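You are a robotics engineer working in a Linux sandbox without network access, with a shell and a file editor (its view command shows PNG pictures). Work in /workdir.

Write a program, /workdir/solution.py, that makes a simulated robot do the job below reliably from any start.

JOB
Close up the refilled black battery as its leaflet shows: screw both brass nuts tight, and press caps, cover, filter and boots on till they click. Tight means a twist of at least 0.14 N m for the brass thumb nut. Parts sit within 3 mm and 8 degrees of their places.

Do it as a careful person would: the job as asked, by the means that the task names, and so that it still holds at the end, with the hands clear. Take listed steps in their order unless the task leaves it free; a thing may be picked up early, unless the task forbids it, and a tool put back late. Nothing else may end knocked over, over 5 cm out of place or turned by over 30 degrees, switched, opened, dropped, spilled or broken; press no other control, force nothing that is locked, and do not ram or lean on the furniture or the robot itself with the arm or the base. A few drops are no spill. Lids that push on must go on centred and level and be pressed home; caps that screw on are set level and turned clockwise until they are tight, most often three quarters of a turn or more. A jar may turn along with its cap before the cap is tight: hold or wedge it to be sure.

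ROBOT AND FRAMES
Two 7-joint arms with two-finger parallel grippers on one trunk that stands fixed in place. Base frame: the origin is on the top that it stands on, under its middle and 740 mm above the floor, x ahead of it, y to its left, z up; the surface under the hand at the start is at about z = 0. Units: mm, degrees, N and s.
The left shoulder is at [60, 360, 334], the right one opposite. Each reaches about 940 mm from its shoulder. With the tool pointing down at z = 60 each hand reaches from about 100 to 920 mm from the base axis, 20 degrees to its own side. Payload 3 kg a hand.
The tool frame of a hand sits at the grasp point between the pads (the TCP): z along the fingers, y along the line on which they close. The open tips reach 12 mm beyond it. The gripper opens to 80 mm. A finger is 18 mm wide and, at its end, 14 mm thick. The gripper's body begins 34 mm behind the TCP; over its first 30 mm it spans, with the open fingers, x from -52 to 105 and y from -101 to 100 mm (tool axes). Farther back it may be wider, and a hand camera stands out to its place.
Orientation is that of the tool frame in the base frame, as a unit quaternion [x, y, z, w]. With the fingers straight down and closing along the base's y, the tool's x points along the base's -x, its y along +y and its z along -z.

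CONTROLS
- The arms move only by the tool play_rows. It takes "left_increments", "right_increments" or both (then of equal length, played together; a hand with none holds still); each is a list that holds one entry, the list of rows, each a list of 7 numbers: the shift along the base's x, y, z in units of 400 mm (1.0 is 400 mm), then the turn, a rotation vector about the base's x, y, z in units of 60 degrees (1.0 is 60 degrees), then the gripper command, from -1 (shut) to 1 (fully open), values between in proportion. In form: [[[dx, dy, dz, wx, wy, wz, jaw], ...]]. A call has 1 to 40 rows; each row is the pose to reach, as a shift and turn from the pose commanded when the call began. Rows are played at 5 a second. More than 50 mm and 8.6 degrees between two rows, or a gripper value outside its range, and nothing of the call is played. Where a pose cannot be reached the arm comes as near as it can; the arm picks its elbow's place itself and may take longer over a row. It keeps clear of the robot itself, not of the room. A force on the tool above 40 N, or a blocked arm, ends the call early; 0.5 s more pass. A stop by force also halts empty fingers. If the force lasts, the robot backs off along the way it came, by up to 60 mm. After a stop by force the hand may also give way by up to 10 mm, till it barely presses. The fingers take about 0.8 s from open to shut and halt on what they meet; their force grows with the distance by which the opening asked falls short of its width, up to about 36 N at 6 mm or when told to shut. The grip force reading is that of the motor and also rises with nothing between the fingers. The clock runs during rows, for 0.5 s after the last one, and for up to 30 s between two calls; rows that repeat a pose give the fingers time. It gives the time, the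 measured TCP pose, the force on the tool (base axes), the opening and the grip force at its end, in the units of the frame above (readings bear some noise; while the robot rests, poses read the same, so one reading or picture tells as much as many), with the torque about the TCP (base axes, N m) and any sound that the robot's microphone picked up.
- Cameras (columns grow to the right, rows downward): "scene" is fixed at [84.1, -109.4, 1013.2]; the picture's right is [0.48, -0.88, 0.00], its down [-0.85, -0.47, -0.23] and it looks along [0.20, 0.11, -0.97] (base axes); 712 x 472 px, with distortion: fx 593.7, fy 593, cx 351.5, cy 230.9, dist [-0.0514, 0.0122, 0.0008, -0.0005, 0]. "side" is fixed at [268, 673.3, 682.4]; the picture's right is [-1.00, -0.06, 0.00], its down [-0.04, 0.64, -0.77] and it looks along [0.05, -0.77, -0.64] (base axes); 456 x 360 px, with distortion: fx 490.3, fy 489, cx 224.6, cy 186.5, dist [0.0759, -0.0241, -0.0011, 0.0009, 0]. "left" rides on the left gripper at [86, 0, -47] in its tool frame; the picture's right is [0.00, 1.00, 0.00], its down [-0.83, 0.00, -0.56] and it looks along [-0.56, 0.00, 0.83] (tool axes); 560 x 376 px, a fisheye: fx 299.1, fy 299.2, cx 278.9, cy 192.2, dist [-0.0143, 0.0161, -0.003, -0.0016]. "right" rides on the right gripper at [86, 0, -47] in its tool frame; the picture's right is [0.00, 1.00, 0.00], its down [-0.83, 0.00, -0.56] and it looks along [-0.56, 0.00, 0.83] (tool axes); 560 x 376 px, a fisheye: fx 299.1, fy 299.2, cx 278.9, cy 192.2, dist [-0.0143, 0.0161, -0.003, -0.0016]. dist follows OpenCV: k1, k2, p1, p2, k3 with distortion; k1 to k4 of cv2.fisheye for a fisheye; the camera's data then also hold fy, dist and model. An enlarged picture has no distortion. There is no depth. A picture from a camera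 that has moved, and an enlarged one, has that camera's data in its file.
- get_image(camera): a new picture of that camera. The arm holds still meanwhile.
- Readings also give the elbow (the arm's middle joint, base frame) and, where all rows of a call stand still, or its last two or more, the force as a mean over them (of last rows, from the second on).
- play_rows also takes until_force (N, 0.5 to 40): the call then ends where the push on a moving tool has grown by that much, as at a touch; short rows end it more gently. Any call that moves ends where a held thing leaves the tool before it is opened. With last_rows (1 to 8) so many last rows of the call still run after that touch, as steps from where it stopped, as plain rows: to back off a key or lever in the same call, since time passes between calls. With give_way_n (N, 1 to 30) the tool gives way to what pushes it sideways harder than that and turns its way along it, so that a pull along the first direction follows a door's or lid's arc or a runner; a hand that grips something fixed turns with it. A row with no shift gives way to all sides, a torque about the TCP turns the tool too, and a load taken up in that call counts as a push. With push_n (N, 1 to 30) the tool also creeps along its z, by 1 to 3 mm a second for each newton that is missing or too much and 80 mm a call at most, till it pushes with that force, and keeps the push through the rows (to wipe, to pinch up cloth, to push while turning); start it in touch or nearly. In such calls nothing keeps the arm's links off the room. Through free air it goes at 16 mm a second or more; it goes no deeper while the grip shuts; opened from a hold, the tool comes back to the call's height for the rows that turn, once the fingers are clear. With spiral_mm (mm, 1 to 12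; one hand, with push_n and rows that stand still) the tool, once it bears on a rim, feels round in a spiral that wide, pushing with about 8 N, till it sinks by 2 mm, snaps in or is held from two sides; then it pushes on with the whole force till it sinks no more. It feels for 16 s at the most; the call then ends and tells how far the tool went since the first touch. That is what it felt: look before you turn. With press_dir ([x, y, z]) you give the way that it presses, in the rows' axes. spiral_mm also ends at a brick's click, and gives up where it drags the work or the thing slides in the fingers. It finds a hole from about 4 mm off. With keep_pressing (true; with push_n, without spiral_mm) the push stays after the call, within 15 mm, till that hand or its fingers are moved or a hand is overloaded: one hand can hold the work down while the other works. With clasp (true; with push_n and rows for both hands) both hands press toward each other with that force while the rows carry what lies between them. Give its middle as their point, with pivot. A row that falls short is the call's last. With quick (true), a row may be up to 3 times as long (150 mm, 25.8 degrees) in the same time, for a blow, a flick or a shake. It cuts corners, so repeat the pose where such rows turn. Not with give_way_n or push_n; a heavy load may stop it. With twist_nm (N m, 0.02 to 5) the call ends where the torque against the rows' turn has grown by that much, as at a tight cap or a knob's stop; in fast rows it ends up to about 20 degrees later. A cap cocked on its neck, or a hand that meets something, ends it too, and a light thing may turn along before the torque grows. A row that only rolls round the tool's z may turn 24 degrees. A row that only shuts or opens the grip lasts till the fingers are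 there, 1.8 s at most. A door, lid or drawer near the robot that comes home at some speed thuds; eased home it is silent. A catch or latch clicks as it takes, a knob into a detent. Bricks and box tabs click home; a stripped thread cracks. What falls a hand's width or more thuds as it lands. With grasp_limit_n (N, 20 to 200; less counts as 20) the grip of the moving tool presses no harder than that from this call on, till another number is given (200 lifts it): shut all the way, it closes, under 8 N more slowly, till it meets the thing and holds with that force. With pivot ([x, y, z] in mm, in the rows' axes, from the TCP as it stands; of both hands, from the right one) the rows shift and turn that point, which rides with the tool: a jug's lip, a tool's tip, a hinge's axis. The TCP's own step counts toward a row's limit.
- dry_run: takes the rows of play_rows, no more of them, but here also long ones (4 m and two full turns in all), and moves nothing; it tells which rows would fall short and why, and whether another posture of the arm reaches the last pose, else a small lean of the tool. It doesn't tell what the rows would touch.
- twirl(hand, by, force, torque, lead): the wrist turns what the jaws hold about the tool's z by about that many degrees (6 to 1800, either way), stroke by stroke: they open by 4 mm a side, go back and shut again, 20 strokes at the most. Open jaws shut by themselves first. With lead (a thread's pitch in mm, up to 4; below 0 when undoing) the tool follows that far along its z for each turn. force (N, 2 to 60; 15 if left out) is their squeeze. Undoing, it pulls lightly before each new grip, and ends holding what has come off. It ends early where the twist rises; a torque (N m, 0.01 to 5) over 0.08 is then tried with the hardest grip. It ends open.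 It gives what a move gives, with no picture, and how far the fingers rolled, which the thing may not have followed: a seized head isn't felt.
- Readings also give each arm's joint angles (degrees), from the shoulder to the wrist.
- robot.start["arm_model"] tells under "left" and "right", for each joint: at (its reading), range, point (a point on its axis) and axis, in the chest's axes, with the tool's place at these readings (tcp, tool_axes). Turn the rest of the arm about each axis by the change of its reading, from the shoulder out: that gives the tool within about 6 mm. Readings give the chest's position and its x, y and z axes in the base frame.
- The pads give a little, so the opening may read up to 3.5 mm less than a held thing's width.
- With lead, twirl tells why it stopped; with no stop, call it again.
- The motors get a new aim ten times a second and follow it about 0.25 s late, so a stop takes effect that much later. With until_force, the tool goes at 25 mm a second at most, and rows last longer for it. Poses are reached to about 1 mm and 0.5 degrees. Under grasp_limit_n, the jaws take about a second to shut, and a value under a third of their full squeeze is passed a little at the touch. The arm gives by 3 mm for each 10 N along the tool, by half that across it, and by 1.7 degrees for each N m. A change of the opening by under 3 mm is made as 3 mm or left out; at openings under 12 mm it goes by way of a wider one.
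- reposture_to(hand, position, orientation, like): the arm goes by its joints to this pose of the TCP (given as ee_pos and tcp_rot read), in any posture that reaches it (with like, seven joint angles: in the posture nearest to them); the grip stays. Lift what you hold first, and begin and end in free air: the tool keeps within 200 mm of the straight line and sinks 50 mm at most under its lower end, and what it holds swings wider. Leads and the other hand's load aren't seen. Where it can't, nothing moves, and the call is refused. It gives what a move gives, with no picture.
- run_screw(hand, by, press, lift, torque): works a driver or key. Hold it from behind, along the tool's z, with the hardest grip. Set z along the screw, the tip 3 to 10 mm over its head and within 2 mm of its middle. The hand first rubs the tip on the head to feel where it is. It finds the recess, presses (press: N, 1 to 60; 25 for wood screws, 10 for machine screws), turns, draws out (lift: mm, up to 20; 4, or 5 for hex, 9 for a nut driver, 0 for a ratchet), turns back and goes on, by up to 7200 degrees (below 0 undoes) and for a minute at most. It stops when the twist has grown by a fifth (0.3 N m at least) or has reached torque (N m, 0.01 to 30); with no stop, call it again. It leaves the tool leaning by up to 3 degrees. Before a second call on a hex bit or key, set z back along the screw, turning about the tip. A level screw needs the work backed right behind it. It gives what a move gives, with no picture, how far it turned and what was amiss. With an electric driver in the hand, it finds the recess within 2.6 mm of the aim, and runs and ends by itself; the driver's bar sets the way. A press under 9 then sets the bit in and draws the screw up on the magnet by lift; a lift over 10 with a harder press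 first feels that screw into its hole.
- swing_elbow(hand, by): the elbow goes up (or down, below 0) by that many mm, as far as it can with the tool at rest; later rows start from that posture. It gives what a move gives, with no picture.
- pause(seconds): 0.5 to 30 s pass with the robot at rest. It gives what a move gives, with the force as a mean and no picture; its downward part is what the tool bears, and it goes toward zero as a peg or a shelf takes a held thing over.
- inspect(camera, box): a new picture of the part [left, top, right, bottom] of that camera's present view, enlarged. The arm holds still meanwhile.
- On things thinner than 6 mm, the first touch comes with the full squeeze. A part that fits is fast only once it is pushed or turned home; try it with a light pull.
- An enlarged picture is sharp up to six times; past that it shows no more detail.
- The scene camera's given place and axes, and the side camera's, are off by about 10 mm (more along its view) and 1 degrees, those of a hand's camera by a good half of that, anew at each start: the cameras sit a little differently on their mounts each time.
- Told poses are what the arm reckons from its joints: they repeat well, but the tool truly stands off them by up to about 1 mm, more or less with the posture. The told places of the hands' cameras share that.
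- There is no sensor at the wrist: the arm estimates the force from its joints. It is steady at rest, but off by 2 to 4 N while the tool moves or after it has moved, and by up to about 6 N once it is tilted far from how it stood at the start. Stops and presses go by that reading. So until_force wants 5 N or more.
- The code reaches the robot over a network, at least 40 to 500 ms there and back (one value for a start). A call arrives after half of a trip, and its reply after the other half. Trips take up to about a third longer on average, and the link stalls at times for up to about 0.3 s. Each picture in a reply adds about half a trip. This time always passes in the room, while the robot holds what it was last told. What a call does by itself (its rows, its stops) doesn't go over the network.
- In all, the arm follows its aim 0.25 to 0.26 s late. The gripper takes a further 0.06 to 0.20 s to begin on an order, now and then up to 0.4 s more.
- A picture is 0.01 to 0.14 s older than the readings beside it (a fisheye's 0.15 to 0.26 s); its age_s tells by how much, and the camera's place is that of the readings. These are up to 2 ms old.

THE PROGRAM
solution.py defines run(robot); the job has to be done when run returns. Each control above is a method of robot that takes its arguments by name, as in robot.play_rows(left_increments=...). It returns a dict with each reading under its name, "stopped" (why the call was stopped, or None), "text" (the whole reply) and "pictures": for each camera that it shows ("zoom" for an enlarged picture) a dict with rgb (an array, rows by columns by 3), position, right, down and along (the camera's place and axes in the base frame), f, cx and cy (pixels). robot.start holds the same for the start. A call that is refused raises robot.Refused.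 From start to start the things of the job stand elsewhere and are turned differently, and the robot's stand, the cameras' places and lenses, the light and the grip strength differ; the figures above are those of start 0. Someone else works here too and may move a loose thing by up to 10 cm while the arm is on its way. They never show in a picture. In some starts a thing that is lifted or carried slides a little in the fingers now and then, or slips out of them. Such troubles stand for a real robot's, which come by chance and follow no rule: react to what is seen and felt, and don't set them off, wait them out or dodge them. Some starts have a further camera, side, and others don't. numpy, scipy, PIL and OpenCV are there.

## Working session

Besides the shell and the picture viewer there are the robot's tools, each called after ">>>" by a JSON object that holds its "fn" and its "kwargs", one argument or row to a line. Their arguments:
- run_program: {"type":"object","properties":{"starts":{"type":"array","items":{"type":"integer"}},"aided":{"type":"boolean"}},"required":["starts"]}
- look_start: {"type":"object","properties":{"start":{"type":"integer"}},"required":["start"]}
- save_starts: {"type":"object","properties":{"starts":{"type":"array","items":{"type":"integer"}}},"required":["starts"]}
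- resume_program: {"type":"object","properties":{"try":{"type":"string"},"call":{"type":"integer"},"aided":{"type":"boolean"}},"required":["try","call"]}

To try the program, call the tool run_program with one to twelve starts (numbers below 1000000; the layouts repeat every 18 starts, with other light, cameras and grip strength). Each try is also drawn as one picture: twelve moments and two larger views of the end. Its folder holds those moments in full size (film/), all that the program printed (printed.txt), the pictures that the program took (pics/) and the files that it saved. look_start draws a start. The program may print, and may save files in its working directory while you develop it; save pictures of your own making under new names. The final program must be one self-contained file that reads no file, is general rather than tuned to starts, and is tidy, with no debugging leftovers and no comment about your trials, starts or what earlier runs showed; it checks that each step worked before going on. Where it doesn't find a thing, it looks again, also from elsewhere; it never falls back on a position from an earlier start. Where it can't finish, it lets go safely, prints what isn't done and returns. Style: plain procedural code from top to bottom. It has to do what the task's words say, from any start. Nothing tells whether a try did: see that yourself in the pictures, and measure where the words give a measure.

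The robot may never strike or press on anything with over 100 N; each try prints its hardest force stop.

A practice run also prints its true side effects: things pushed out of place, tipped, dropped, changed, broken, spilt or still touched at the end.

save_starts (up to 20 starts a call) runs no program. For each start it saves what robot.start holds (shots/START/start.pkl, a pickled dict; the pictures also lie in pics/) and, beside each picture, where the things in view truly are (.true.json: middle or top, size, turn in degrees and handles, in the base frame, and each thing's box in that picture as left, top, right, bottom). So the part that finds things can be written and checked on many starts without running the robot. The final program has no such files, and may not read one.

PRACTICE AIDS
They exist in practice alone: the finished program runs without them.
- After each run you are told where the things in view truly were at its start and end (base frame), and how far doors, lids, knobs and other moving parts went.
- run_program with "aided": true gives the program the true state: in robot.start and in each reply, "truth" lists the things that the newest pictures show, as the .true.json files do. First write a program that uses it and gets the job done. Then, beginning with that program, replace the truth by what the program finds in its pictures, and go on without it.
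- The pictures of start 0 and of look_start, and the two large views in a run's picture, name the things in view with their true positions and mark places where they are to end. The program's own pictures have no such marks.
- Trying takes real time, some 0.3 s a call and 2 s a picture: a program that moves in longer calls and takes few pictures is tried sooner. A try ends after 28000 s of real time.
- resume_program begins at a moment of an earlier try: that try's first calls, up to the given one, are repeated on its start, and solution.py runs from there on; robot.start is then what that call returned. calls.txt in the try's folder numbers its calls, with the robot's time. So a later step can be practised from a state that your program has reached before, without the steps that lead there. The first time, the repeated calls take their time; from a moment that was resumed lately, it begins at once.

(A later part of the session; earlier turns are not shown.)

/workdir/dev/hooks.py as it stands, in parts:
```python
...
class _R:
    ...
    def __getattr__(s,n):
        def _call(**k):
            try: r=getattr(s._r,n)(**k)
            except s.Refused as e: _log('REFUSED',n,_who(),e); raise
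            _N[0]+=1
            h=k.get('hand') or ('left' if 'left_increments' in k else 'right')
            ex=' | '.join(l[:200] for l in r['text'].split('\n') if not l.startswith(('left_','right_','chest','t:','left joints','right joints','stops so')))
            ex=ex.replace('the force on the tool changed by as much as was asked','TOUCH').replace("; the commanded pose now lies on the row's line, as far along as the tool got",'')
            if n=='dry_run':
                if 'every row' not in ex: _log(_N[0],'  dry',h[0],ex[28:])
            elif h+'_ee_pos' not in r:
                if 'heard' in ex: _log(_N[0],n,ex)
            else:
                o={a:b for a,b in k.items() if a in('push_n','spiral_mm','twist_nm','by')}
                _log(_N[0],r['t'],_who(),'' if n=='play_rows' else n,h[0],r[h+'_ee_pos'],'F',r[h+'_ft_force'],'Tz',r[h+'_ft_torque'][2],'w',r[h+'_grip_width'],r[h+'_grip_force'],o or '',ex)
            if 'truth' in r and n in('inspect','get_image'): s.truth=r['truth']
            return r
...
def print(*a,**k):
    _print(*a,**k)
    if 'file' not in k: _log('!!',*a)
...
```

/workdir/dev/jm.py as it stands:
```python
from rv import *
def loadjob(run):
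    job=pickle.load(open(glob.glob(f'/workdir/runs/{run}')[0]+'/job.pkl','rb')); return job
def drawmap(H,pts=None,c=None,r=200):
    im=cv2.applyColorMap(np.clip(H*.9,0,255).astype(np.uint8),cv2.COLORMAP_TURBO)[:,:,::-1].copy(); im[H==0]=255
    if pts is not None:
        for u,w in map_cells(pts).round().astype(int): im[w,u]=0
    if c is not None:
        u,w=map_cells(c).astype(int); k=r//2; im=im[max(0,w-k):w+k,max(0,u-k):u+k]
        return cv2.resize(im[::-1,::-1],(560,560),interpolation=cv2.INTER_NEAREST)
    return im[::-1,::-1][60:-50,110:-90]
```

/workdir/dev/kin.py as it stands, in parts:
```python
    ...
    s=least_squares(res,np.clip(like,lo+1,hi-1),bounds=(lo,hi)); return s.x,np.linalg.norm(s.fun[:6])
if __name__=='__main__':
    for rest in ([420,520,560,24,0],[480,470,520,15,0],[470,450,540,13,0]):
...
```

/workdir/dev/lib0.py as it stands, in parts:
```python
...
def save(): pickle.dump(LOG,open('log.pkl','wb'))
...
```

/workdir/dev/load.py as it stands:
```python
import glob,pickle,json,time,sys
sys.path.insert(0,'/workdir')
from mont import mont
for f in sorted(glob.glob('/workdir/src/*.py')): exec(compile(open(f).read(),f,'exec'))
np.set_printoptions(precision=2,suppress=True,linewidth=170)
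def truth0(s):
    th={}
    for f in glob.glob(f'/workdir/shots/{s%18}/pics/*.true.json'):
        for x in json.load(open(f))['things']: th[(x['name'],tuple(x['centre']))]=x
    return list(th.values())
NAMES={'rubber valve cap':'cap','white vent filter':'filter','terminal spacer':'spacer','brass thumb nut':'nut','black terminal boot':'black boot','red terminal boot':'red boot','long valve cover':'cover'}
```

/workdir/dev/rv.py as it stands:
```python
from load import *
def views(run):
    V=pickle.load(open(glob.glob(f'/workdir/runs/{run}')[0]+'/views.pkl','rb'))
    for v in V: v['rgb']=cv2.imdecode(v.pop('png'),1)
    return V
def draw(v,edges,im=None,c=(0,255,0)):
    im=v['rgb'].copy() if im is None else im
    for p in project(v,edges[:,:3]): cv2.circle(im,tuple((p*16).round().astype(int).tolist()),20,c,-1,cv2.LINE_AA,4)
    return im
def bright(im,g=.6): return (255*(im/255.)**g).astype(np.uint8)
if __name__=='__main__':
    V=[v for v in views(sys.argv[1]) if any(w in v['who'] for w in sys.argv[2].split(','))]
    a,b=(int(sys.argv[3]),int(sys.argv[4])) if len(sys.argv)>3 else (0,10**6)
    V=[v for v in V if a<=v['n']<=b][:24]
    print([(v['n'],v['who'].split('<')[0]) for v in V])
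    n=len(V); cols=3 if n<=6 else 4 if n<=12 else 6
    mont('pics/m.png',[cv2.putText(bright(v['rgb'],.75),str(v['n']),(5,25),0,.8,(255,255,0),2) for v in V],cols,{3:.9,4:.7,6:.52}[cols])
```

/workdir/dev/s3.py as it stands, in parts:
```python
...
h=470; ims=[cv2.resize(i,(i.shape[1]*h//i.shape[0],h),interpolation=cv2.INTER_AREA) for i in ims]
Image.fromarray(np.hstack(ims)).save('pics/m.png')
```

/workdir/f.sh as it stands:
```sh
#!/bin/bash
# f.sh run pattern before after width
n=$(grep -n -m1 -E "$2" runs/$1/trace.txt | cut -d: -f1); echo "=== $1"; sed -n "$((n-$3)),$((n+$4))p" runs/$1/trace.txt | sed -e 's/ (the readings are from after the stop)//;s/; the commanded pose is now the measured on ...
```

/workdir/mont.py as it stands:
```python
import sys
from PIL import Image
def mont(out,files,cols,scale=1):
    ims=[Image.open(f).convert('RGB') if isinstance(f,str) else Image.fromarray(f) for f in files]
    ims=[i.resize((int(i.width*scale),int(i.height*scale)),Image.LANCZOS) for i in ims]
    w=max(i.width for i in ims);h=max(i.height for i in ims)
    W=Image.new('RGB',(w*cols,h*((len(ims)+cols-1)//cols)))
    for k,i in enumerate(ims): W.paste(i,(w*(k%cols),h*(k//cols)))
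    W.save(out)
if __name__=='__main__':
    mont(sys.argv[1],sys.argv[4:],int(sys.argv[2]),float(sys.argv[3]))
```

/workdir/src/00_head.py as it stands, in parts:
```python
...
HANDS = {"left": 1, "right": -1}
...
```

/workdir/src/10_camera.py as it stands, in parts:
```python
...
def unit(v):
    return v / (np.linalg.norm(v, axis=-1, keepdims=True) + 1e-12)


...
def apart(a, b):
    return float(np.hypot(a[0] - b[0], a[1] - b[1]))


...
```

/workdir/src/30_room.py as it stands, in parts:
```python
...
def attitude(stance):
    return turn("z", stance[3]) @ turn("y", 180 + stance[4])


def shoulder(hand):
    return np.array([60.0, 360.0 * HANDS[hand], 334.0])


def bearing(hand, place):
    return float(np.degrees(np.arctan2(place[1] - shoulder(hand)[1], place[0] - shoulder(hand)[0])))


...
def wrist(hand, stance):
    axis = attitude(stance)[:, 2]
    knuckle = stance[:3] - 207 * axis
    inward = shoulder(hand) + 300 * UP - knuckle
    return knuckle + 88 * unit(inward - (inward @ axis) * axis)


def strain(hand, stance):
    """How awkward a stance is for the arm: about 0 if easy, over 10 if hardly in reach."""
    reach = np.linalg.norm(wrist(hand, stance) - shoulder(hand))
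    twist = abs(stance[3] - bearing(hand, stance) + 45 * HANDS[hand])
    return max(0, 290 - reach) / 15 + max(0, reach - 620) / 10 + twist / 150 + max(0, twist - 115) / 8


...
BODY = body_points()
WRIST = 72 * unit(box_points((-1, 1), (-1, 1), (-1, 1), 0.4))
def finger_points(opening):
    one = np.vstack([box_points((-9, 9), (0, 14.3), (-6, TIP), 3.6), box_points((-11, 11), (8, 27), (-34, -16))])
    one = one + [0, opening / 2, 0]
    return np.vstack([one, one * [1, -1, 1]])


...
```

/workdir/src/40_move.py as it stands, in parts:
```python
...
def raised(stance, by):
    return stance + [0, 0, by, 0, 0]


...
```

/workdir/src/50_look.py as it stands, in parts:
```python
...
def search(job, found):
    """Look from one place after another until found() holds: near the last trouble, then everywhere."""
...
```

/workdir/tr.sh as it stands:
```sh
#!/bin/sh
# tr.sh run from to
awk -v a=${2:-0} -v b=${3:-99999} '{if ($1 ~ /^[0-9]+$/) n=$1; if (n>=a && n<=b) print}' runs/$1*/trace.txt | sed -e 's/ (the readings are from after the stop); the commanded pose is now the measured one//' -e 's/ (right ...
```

```bash
cd /workdir; cat > dev/s5.py <<'EOF'
from load import *
import re,collections
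D=[d for f in glob.glob('runs/017*/dry.pkl') for d in pickle.load(open(f,'rb'))]
def cls(t):
    t=' '.join(t)
    if 'every row' in t: return 'ok',''
    if 'refused' in t: return 'ref',''
    why=re.sub(r'[-0-9., ]+',' ',re.search(r'\(row \d+: ([^;]*)',t).group(1))[:40]
    return ('other' if 'another posture' in t else 'none'),why
if __name__=='__main__':
    print(collections.Counter(cls(d[2]) for d in D).most_common(20))
    ims=[]
    for name,sel in (('z105',lambda s:s[2]>50),('z17 t0',lambda s:s[2]<50 and s[4]==0),('tilted',lambda s:s[4]!=0)):
        im=np.full((400,1150,3),255,np.uint8)
        P=lambda x,y:(int(570-y),int(340-x))
        for c in ((60,360),(60,-360),(0,0)): cv2.circle(im,P(*c),60,(0,0,0),1)
        for h,s,t in D:
            if not sel(s): continue
            k,why=cls(t); m=HANDS[h]; col={'ok':(0,170,0),'other':(0,0,255),'none':(255,0,0),'ref':(0,0,0)}[k]
            d=attitude(s)[:,0] if s[4]==0 else -unit(attitude(s)[:,2]*[1,1,0])*abs(s[4])/30
            cv2.circle(im,P(s[0],s[1]*m),3,col,-1); cv2.line(im,P(s[0],s[1]*m),P(s[0]+12*d[0],(s[1]+12*d[1])*m),col,1,cv2.LINE_AA)
        cv2.putText(im,name,(5,20),0,.6,(0,0,0),1); ims.append(im)
    from PIL import Image; Image.fromarray(np.vstack(ims)).save('pics/m.png')
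EOF
python3 dev/s5.py
```

```text
[(('ok', ''), 1362), (('none', 'the arm would meet the other arm'), 629), (('none', "the arm would meet the robot's body"), 473), (('none', 'joint at its end ( is at the shoulder)'), 392), (('other', 'joint at its end ( is at the shoulder)'), 354), (('other', "the arm would meet the robot's body"), 220), (('other', 'the arm would meet the other arm'), 45), (('none', 'the arm is stretched'), 12)]
```

View /workdir/pics/m.png

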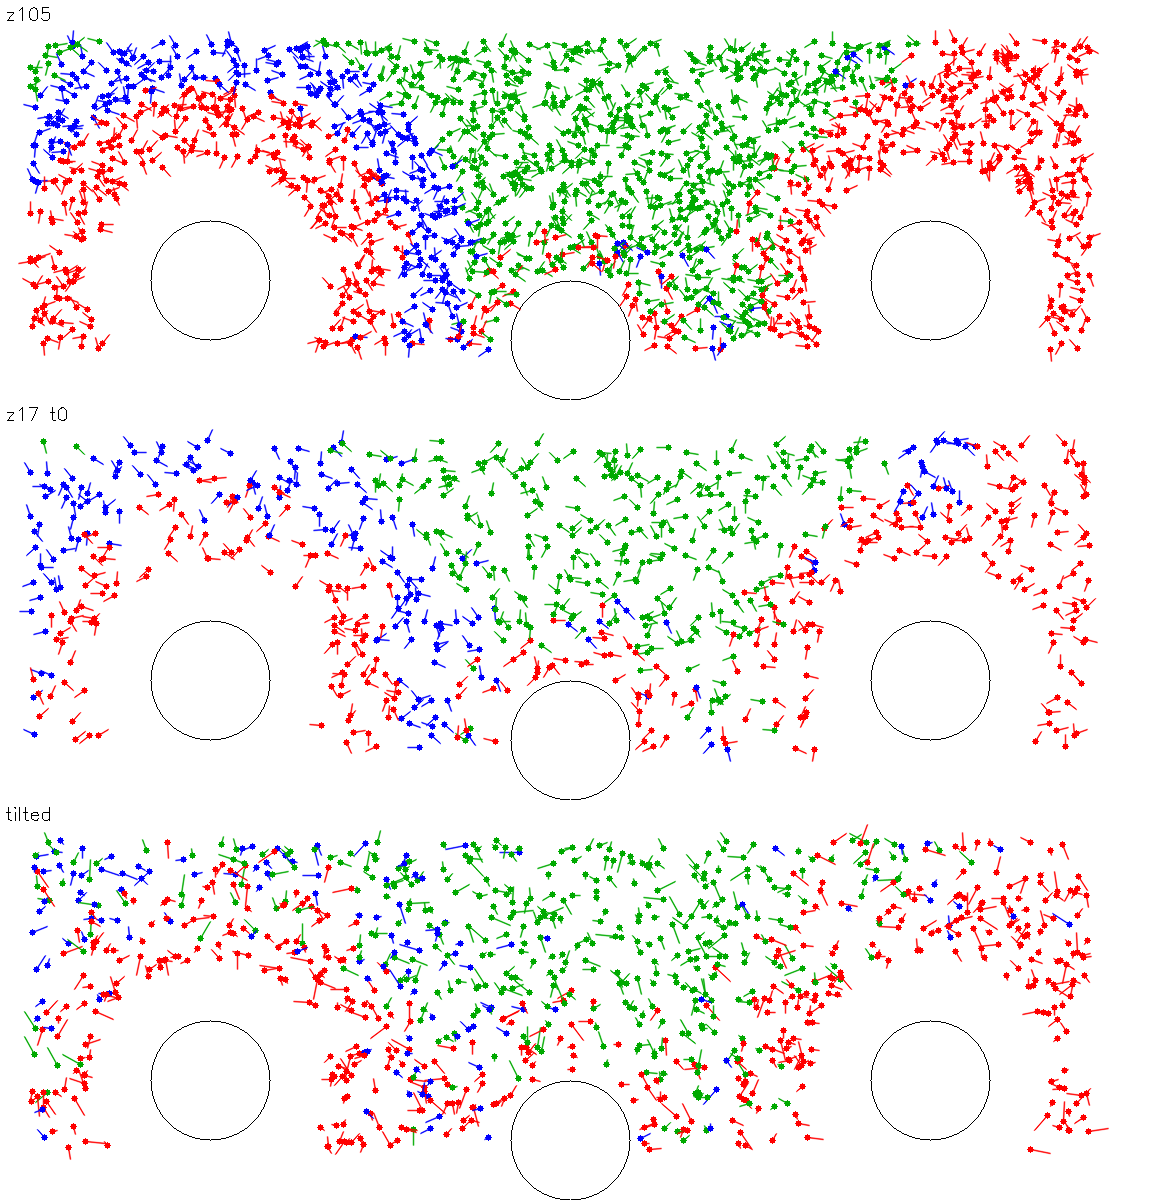

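```bash
cd /workdir && cat > dev/s6.py <<'EOF'
from s5 import *
# free-space hull: all hand points of reachable stances
F=np.vstack([finger_points(80),BODY])
bands=[(0,50),(50,90),(90,130),(130,170),(170,260),(260,450)]
ims=[np.full((330,1000),255,np.uint8) for _ in bands]
for h,s,t in D:
    k,_=cls(t)
    if k=='none': continue
    for st in ([s,raised(s,25),raised(s,55)] if k=='ok' else [s]):
        P=F@attitude(st).T+st[:3]
        for im,(a,b) in zip(ims,bands):
            Q=P[(P[:,2]>=a)&(P[:,2]<b)]
            for m in (1,-1):
                u=(500-Q[:,1]*m).astype(int); v=(220-Q[:,0]).astype(int); g=(u>=0)&(u<1000)&(v>=0)&(v<330); im[v[g],u[g]]=150
out=[]
for im,b in zip(ims,bands):
    im=cv2.cvtColor(cv2.erode(im,np.ones((2,2))),cv2.COLOR_GRAY2RGB)
    for r in (60,80,100,120): cv2.circle(im,(140,160),r,(255,0,0),1)
    for r in (40,60,80): cv2.circle(im,(500,220),r,(255,0,0),1)
    cv2.putText(im,str(b),(5,320),0,.6,(0,0,255),2); out.append(im[:,:620])
mont('pics/m.png',out,2,1)
EOF
python3 dev/s6.py
```

```text
(no output)
```

View /workdir/pics/m.png

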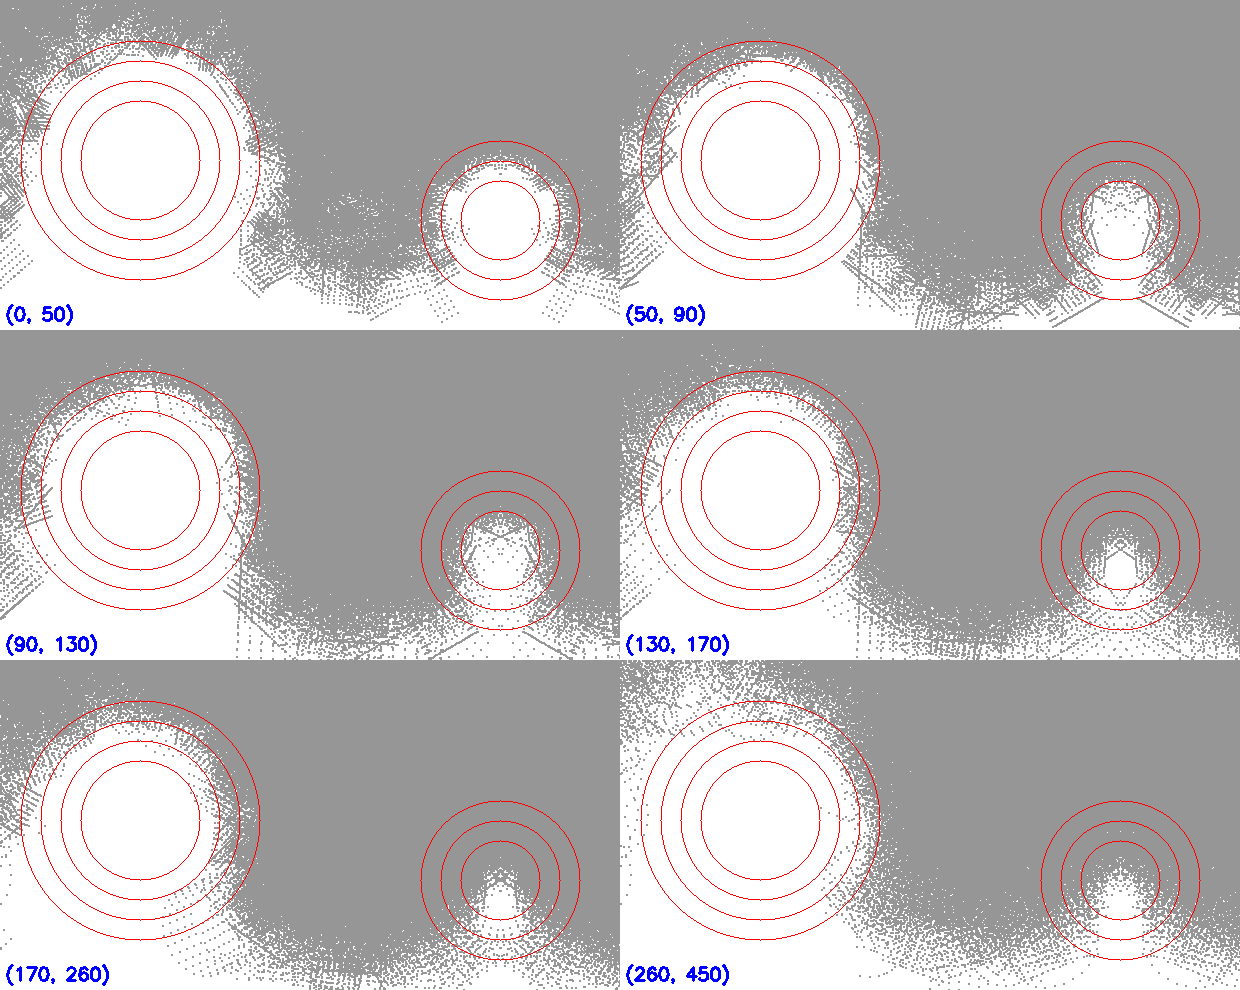

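```bash
cd /workdir && cat > dev/s7.py <<'EOF'
from s5 import *
BL=[(0,0,50,0,50),(-25,0,62,31,125),(-15,0,28,15,600)]+[b for y in (360,-360) for b in ((55,y,88,0,135),(-15,y,75,92,70),(60,y,72,0,600))]
def clear(P):
    out=[]
    for x,y,l,w,top in BL:
        dx,dy=abs(P[:,0]-x),abs(P[:,1]-y)
        d=np.maximum(dx-l,dy-w) if w else np.hypot(dx,dy)-l
        out.append(np.maximum(d,P[:,2]-top).min())
    return np.array(out)
cam=BODY[:,0]>50
rows=[]
for h,s,t in D:
    k,why=cls(t); up=raised(s,80 if s[2]<50 else 55)
    c={n:np.minimum(clear(P@attitude(s).T+s[:3]),999) for n,P in (('cam',BODY[cam]),('body',BODY[~cam]),('fin',finger_points(80)))}
    c['wrist']=clear(WRIST+wrist(h,s))
    rows.append((k,why,c,strain(h,s),h,s))
for n in ('cam','body','fin','wrist'):
    A=np.array([r[2][n] for r in rows if r[0]=='ok']); print(n,np.sort(A,0)[[0,2,6]].round().tolist())
m=np.array([min(v.min() for v in r[2].values()) for r in rows]); st=np.array([r[3] for r in rows]); K=np.array([r[0] for r in rows])
for a,b in ((-99,-10),(-10,0),(0,5),(5,10),(10,18),(18,30),(30,999)):
    print((a,b),[ '%d/%d/%d'%tuple(((K==k)&(m>=a)&(m<b)&(st>=c)&(st<d)).sum() for k in('ok','other','none')) for c,d in ((0,2),(2,4),(4,6),(6,8),(8,10),(10,14),(14,99))])
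EOF
python3 dev/s7.py
```

```text
cam [[-1.0, -8.0, -13.0, 18.0, 23.0, 1.0, 16.0, 17.0, -2.0], [5.0, -5.0, 3.0, 18.0, 36.0, 9.0, 18.0, 18.0, 9.0], [15.0, 7.0, 4.0, 20.0, 47.0, 28.0, 18.0, 42.0, 18.0]]
body [[-5.0, -25.0, -15.0, 4.0, 4.0, 8.0, 4.0, -8.0, 9.0], [-0.0, -12.0, -10.0, 10.0, 6.0, 16.0, 12.0, 16.0, 21.0], [1.0, -7.0, -6.0, 12.0, 15.0, 21.0, 14.0, 21.0, 23.0]]
fin [[7.0, -8.0, 5.0, 20.0, 16.0, 35.0, 15.0, 19.0, 30.0], [11.0, -5.0, 12.0, 30.0, 25.0, 43.0, 21.0, 23.0, 34.0], [16.0, 3.0, 22.0, 38.0, 40.0, 52.0, 36.0, 41.0, 49.0]]
wrist [[43.0, -10.0, -15.0, 39.0, 76.0, 26.0, 39.0, 57.0, 28.0], [57.0, -4.0, -15.0, 39.0, 83.0, 27.0, 41.0, 76.0, 29.0], [62.0, 7.0, -14.0, 42.0, 85.0, 31.0, 43.0, 84.0, 30.0]]
(-99, -10) ['27/6/168', '3/1/51', '1/1/51', '0/6/63', '3/52/99', '1/98/257', '0/59/433']
(-10, 0) ['39/5/39', '6/3/8', '8/0/10', '4/13/15', '3/23/15', '2/45/10', '0/12/16']
(0, 5) ['20/0/25', '5/1/3', '6/3/2', '5/14/7', '6/9/1', '3/16/7', '0/4/11']
(5, 10) ['21/0/9', '0/0/1', '10/0/3', '4/8/6', '8/18/0', '0/10/4', '1/6/5']
(10, 18) ['46/0/17', '14/2/0', '11/3/3', '12/16/3', '8/31/4', '1/13/7', '0/8/6']
(18, 30) ['77/4/5', '16/5/0', '13/9/1', '23/14/5', '10/20/6', '4/12/9', '0/4/16']
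(30, 999) ['466/1/8', '134/2/2', '129/20/2', '127/10/4', '51/15/4', '32/13/27', '2/4/58']
```

```bash
cd /workdir && cat > dev/s8.py <<'EOF'
from s5 import *
K=np.array([cls(d[2])[0] for d in D]); W=np.array([cls(d[2])[1] for d in D])
hz=np.array([apart(wrist(h,s),shoulder(h)) for h,s,t in D]); rc=np.array([np.linalg.norm(wrist(h,s)-shoulder(h)) for h,s,t in D])
kn=np.array([apart(s[:3]-207*attitude(s)[:,2],shoulder(h)) for h,s,t in D])
tw=np.array([s[3]*HANDS[h]-bearing(h,s)*HANDS[h]+45 for h,s,t in D]); T=np.array([s[4] for h,s,t in D])
nj=np.array(['meet' not in w for w in W])
def tab(n,v,edges,g):
    print(n,' '.join('%d:%d/%d/%d'%(a,*(((K==k)&g&(v>=a)&(v<b)).sum() for k in('ok','other','none'))) for a,b in zip(edges,edges[1:])))
tab('hz t0',hz,range(100,280,15),nj&(T==0)); tab('hz tilt',hz,range(100,360,15),nj&(T!=0)); tab('kn tilt',kn,range(160,420,20),nj&(T!=0)); tab('rc',rc,range(600,760,15),nj); tab('tw',tw,range(-180,181,20),nj&(hz>260)&(rc<660))
near=[(cls(t)[0],np.vstack([np.vstack([finger_points(80),BODY])@attitude(s).T+s[:3],WRIST+wrist(h,s)])) for h,s,t in D if apart(s,(0,0))<190 and (cls(t)[0]=='ok' or cls(t)[0]=='none' and "robot's body" in cls(t)[1] and apart(s,shoulder(h))>270)]
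near=[(k,P[np.hypot(P[:,0],P[:,1])<120]) for k,P in near]; near=[n for n in near if len(n[1])]
ok=np.array([k=='ok' for k,_ in near]); print(ok.sum(),(~ok).sum())
P=np.vstack([p for _,p in near]); ix=np.cumsum([0]+[len(p) for _,p in near])[:-1]
def cl(p):
    r,h,bx,bw,bh,px,pw=p
    d=np.minimum.reduce([np.maximum(np.hypot(P[:,0],P[:,1])-r,P[:,2]-h),np.maximum.reduce([P[:,0]-bx,abs(P[:,1])-bw,P[:,2]-bh]),np.maximum(P[:,0]-px,abs(P[:,1])-pw)])
    return np.minimum.reduceat(d,ix)
p=np.array([50,50,37,31,125,13,15.]); loss=lambda p:(lambda c:3*(1/(1+np.exp(np.clip(c[ok]/2,-30,30)))).sum()+(1/(1+np.exp(np.clip(-c[~ok]/2,-30,30)))).sum())(cl(p))
for it in range(3):
    for i in range(7): p=min((p+d*np.eye(7)[i] for d in (-20,-10,-5,-2,0,2,5,10,20)),key=loss)
c=cl(p); print(p,(c[ok]<0).sum(),(c[~ok]>0).sum(),np.sort(c[~ok])[::-1][:60:4].round(),np.sort(c[ok])[:60:4].round())
EOF
python3 dev/s8.py
```

```text
hz t0 100:0/39/30 115:0/55/3 130:0/68/1 145:0/69/0 160:22/32/3 175:54/6/0 190:47/3/1 205:41/0/0 220:40/0/0 235:37/0/0 250:34/0/1
hz tilt 100:0/4/14 115:0/7/13 130:0/6/14 145:0/18/9 160:2/18/9 175:13/8/5 190:19/3/1 205:15/0/0 220:22/3/0 235:18/1/0 250:22/0/0 265:12/0/0 280:10/0/0 295:21/0/0 310:12/0/0 325:16/0/0 340:13/0/0
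kn tilt 160:0/4/15 180:0/12/6 200:0/11/14 220:1/18/5 240:5/20/2 260:25/0/0 280:33/1/0 300:25/1/0 320:24/0/0 340:17/0/0 360:15/0/0 380:25/0/0
rc 600:11/0/0 615:11/0/1 630:1/0/0 645:3/0/0 660:2/0/0 675:3/0/0 690:0/1/0 705:1/0/0 720:0/0/0 735:0/0/3
tw -180:48/0/2 -160:62/0/0 -140:53/0/0 -120:62/0/0 -100:67/0/0 -80:50/0/0 -60:59/0/0 -40:59/0/0 -20:45/0/0 0:62/0/0 20:65/0/0 40:54/0/0 60:49/0/0 80:53/0/0 100:38/0/0 120:64/0/0 140:53/0/0 160:51/0/0
418 143
[ 50.  40.   2.  23. 118. -32.   5.] 2 57 [55. 33. 29. 22. 21. 20. 14. 11. 10.  7.  6.  4.  3.  1.  0.] [-2.  2.  4.  5.  6.  7.  9. 10. 11. 11. 11. 11. 11. 11. 12.]
```

```bash
cd /workdir && ./f.sh 016_start19 "no longer" 5 0 120; ./f.sh 016_start33 "no longer" 4 0 120; ./f.sh 016_start22 "left the tool" 3 6 140; ./f.sh 016_start34 "left the tool" 3 4 140;  ./f.sh 016_start26 "slipped" 3 0 140
```

```text
=== 016_start19
  chose (6.8,'left',[308.0,-129.0,19.0,-170.0,-27.0],[-77,-39,130,116,60,68,-152])
175 295.9 pick_up  l [307.7,-128.4,97.9] F [-1.3,0.2,1.2] w 23.0 0.0  head pan,tilt: [-1.2,68.0]
  sight cap [ 306.3 -129.5] 0.75
177 300.3 lower<pick_up  l [307.7,-129.3,27.1] F [-1.7,0.7,0.9] w 23.0 0.0  head pan,tilt: [-1.2,68.0]
178 302.0 lower<pick_up  l [307.1,-129.6,18.8] F [-1.5,1.5,2.0] w 23.0 0.1  head pan,tilt: [-1.2,68.0]
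!! cap: the cap is no longer where it was seen
=== 016_start33
87 138.6 pick_up  r [464.8,-162.8,96.3] F [2.0,0.9,0.4] w 23.1 0.1  
  sight cap [ 464.2 -162.5] 0.8
89 143.1 lower<pick_up  r [464.3,-162.4,26.0] F [0.8,1.4,-0.6] w 23.1 0.2  
90 145.0 lower<pick_up  r [463.7,-162.3,17.2] F [1.1,0.4,0.1] w 23.1 0.0  
!! cap: the cap is no longer where it was seen
=== 016_start22
117 221.6 lower<pick_up  l [397.6,-0.6,25.9] F [-0.7,1.3,1.5] w 23.1 0.0  
118 223.8 lower<pick_up  l [397.7,-0.5,16.8] F [-0.1,0.8,2.1] w 23.1 0.0  
119 225.3 pick_up  l [397.7,-0.5,16.8] F [-0.1,0.6,2.4] w 12.6 2.4  
120 227.2 pick_up  l [396.9,-0.1,96.7] F [0.7,-1.4,-1.8] w 12.0 0.0  stopped in row 6: the held thing left the tool
!! cap: stopped in row 6: the held thing left the tool
121 228.9 recover  l [396.7,0.6,170.3] F [0.6,-0.1,-1.7] w 12.0 0.1  
   measure_hold<recover [-0.   0.4 -1. ] 0.48
123 231.1 measure_hold<recover  l [396.6,0.6,170.1] F [0.6,-0.1,-1.8] w 0.0 29.7  
!! cap: the cap slipped out of the fingers
125 238.1 look_down<recover  l [438.2,9.7,393.2] F [-1.1,0.8,-0.9] w 0.0 29.3  
=== 016_start34
210 294.9 pick_up  r [178.5,140.4,16.6] F [1.8,-0.1,0.6] w 12.7 2.7  
211 296.6 pick_up  r [178.2,140.3,97.2] F [0.5,-0.1,0.9] w 12.7 2.3  
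   measure_hold<pick_up [-0.   0.1 -0.1] 0.95
214 300.0 put_down  r [333.8,138.1,148.1] F [0.1,0.1,-1.2] w 12.1 0.1  heard: thud | stopped in row 6: the held thing left the tool
!! cap: stopped in row 6: the held thing left the tool
215 301.2 recover  r [333.9,138.0,170.7] F [2.4,0.6,-0.5] w 12.1 0.2  
   measure_hold<recover [-0.  -0.4 -7.3] 0.32
217 302.6 measure_hold<recover  r [333.8,138.0,170.5] F [2.4,0.7,-0.4] w 0.0 30.0  
=== 016_start26
94 116.9 pick_up  r [213.0,103.2,96.8] F [-0.4,-0.8,-0.1] w 12.0 0.0  
   measure_hold<pick_up [-0.   0.2 -3.1] 0.25
96 118.4 measure_hold<pick_up  r [213.0,103.2,96.7] F [-0.4,-0.8,-0.1] w 0.0 22.5  
!! cap: the cap slipped out of the fingers
```

```bash
cd /workdir && ./tr.sh 016_start26 90 93 120; cat > dev/s3.py <<'EOF'
from jm import *
ims=[]
for run,ns in (('016_start19',(176,179)),('016_start33',(91,)),('016_start29',(176,)),('016_start22',(122,))):
    for v in views(run):
        if v['n'] in ns: ims.append(cv2.putText(bright(v['rgb'],.75),run[-2:]+' '+str(v['n']),(5,25),0,.8,(255,255,0),2))
V=views('016_start34')
for v in V:
    if 216<v['n']<240 and v['truth']: print(v['n'],v['who'],[(t['centre'],t['tilt']) for t in v['truth'] if 'cap' in t['name'] and t['centre'][2]<50],[ (t['kind'],t['at'].round().tolist()) for t in v['things'] if t['kind'] in('cap',None)])
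ims.append(bright([v for v in V if v['n']>218][0]['rgb'],.75))
mont('pics/m.png',ims,3,.8)
EOF
python3 dev/s3.py
```

```text
90 112.0 lower<pick_up  r [213.0,103.7,25.5] F [-1.3,-1.7,0.5] Tz -0.09 w 23.0 0.1  
91 113.6 lower<pick_up  r [213.3,103.4,17.2] F [-0.5,-0.7,0.1] Tz -0.07 w 23.0 0.0  
  sight cap [213.3 103.7] 0.75
93 115.1 pick_up<fetch  r [213.3,103.4,17.3] F [-0.3,-0.6,0.4] Tz -0.05 w 12.9 2.0  
221 look_down<recover [([91.0, 160.0, 6.0], 0), ([261.0, 121.0, 6.0], 180)] [('cap', [92.0, 160.0])]
222 look_down<recover [([91.0, 160.0, 6.0], 0), ([261.0, 121.0, 6.0], 180)] [('cap', [92.0, 160.0])]
227 sight<pick_up [([91.0, 160.0, 6.0], 0), ([261.0, 121.0, 6.0], 180)] [('cap', [92.0, 160.0]), (None, [260.0, 121.0])]
230 sight<pick_up [([91.0, 160.0, 6.0], 0), ([261.0, 121.0, 6.0], 180)] [('cap', [92.0, 159.0]), (None, [260.0, 121.0])]
233 measure_hold<pick_up [([261.0, 121.0, 6.0], 180)] [(None, [260.0, 121.0])]
```

View /workdir/pics/m.png

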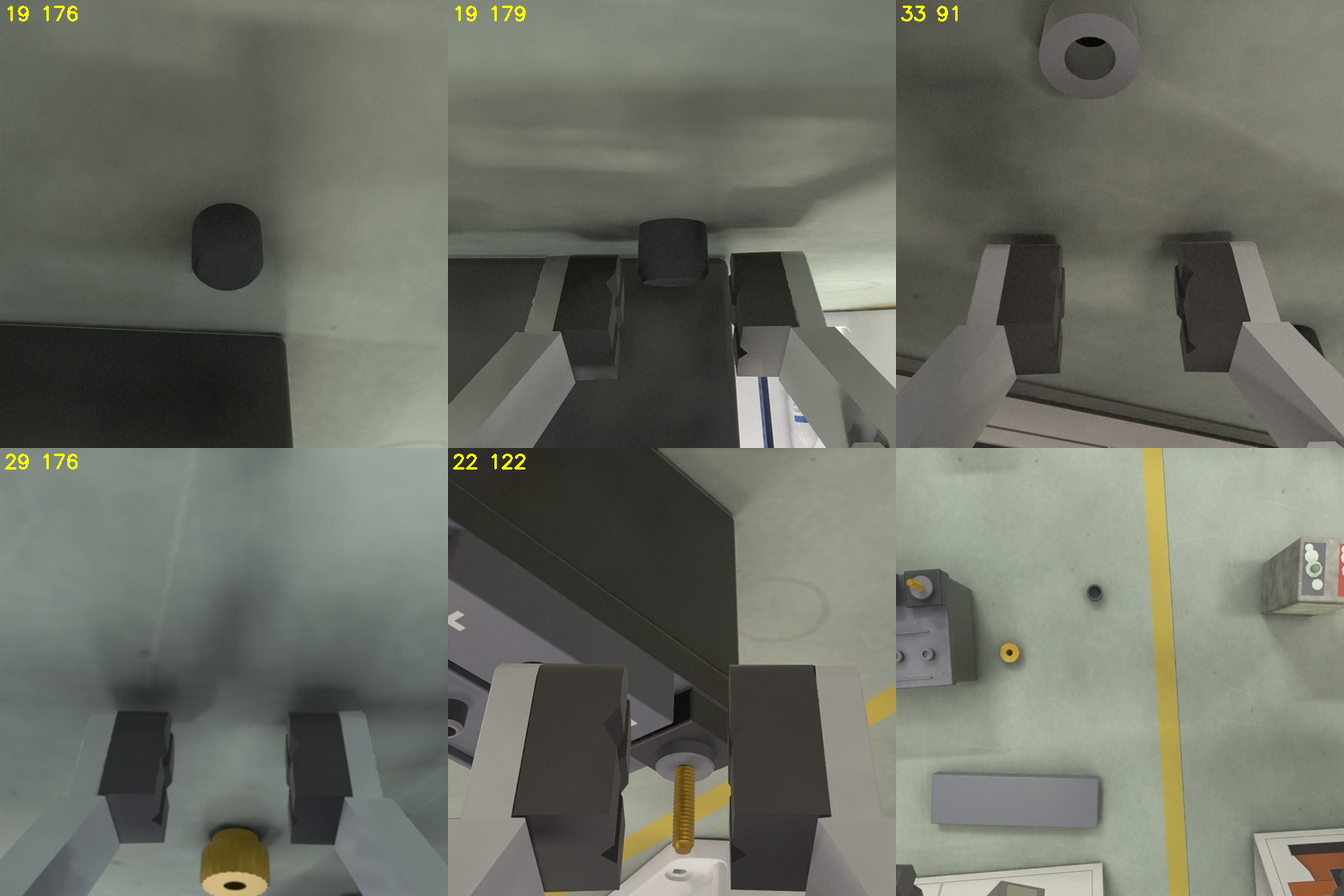

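```bash
cd /workdir && cat > dev/slides.py <<'EOF'
import glob,re,sys
for f in sorted(sum((glob.glob(f'/workdir/runs/{p}*/trace.txt') for p in sys.argv[1:]),[])):
    out=[];k=0;n=0
    for l in open(f):
        if l.startswith('== STEP'): k+=1
        m=re.match(r'\s+measure_hold<(\w+) \[(.*)\] (\S+)',l)
        if m:
            n+=m[1]=='pick_up'
            z=float(m[2].split()[2])
            if abs(z)>.9 and float(m[3])>.5: out.append(f's{k}/l{n}{m[1][0]}:{z}')
        if 'slipped out' in l: out.append(f's{k}/l{n}:OUT')
        if 'no longer' in l or 'has moved' in l: out.append(f's{k}/l{n}:MOVED')
    print(f.split('/')[-2],n,' '.join(out[:12]))
EOF
python3 dev/slides.py 012 013 016
```

```text
012_start12 4 s4/l4:MOVED s4/l4:MOVED s4/l4:MOVED s4/l4:MOVED
012_start14 14 
012_start5 15 s12/l13p:-1.1
012_start9 19 s1/l2b:1.0 s8/l12b:2.1 s12/l18p:4.4 s13/l19p:4.5
013_start12 7 
013_start5 5 
013_start6 6 
016_start18 13 s1/l2b:1.5 s5/l7p:-1.5 s7/l10b:1.1
016_start19 4 s3/l4:MOVED s3/l4:MOVED s3/l4:MOVED s3/l4:MOVED s3/l4:MOVED s3/l4:MOVED s3/l4:MOVED
016_start20 5 s4/l5p:-5.3 s4/l5r:-3.2
016_start21 13 
016_start22 18 s2/l2:OUT s6/l9p:4.8
016_start25 11 s1/l2p:-1.4
016_start26 7 s0/l2:OUT s0/l7p:-1.5
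016_start28 19 s3/l4p:-1.4 s5/l8p:-1.0 s12/l17p:-1.1
016_start29 8 s3/l3:MOVED
016_start31 9 
016_start33 16 s1/l1:MOVED s6/l8p:-1.5 s6/l8b:1.0 s8/l13p:-1.6
016_start34 12 s4/l5:OUT s5/l10b:2.4 s5/l10b:-1.8 s5/l11p:-1.0 s5/l12p:-1.6 s5/l12b:-2.2 s5/l12b:-5.0 s5/l12b:2.1 s5/l12r:-1.3
```

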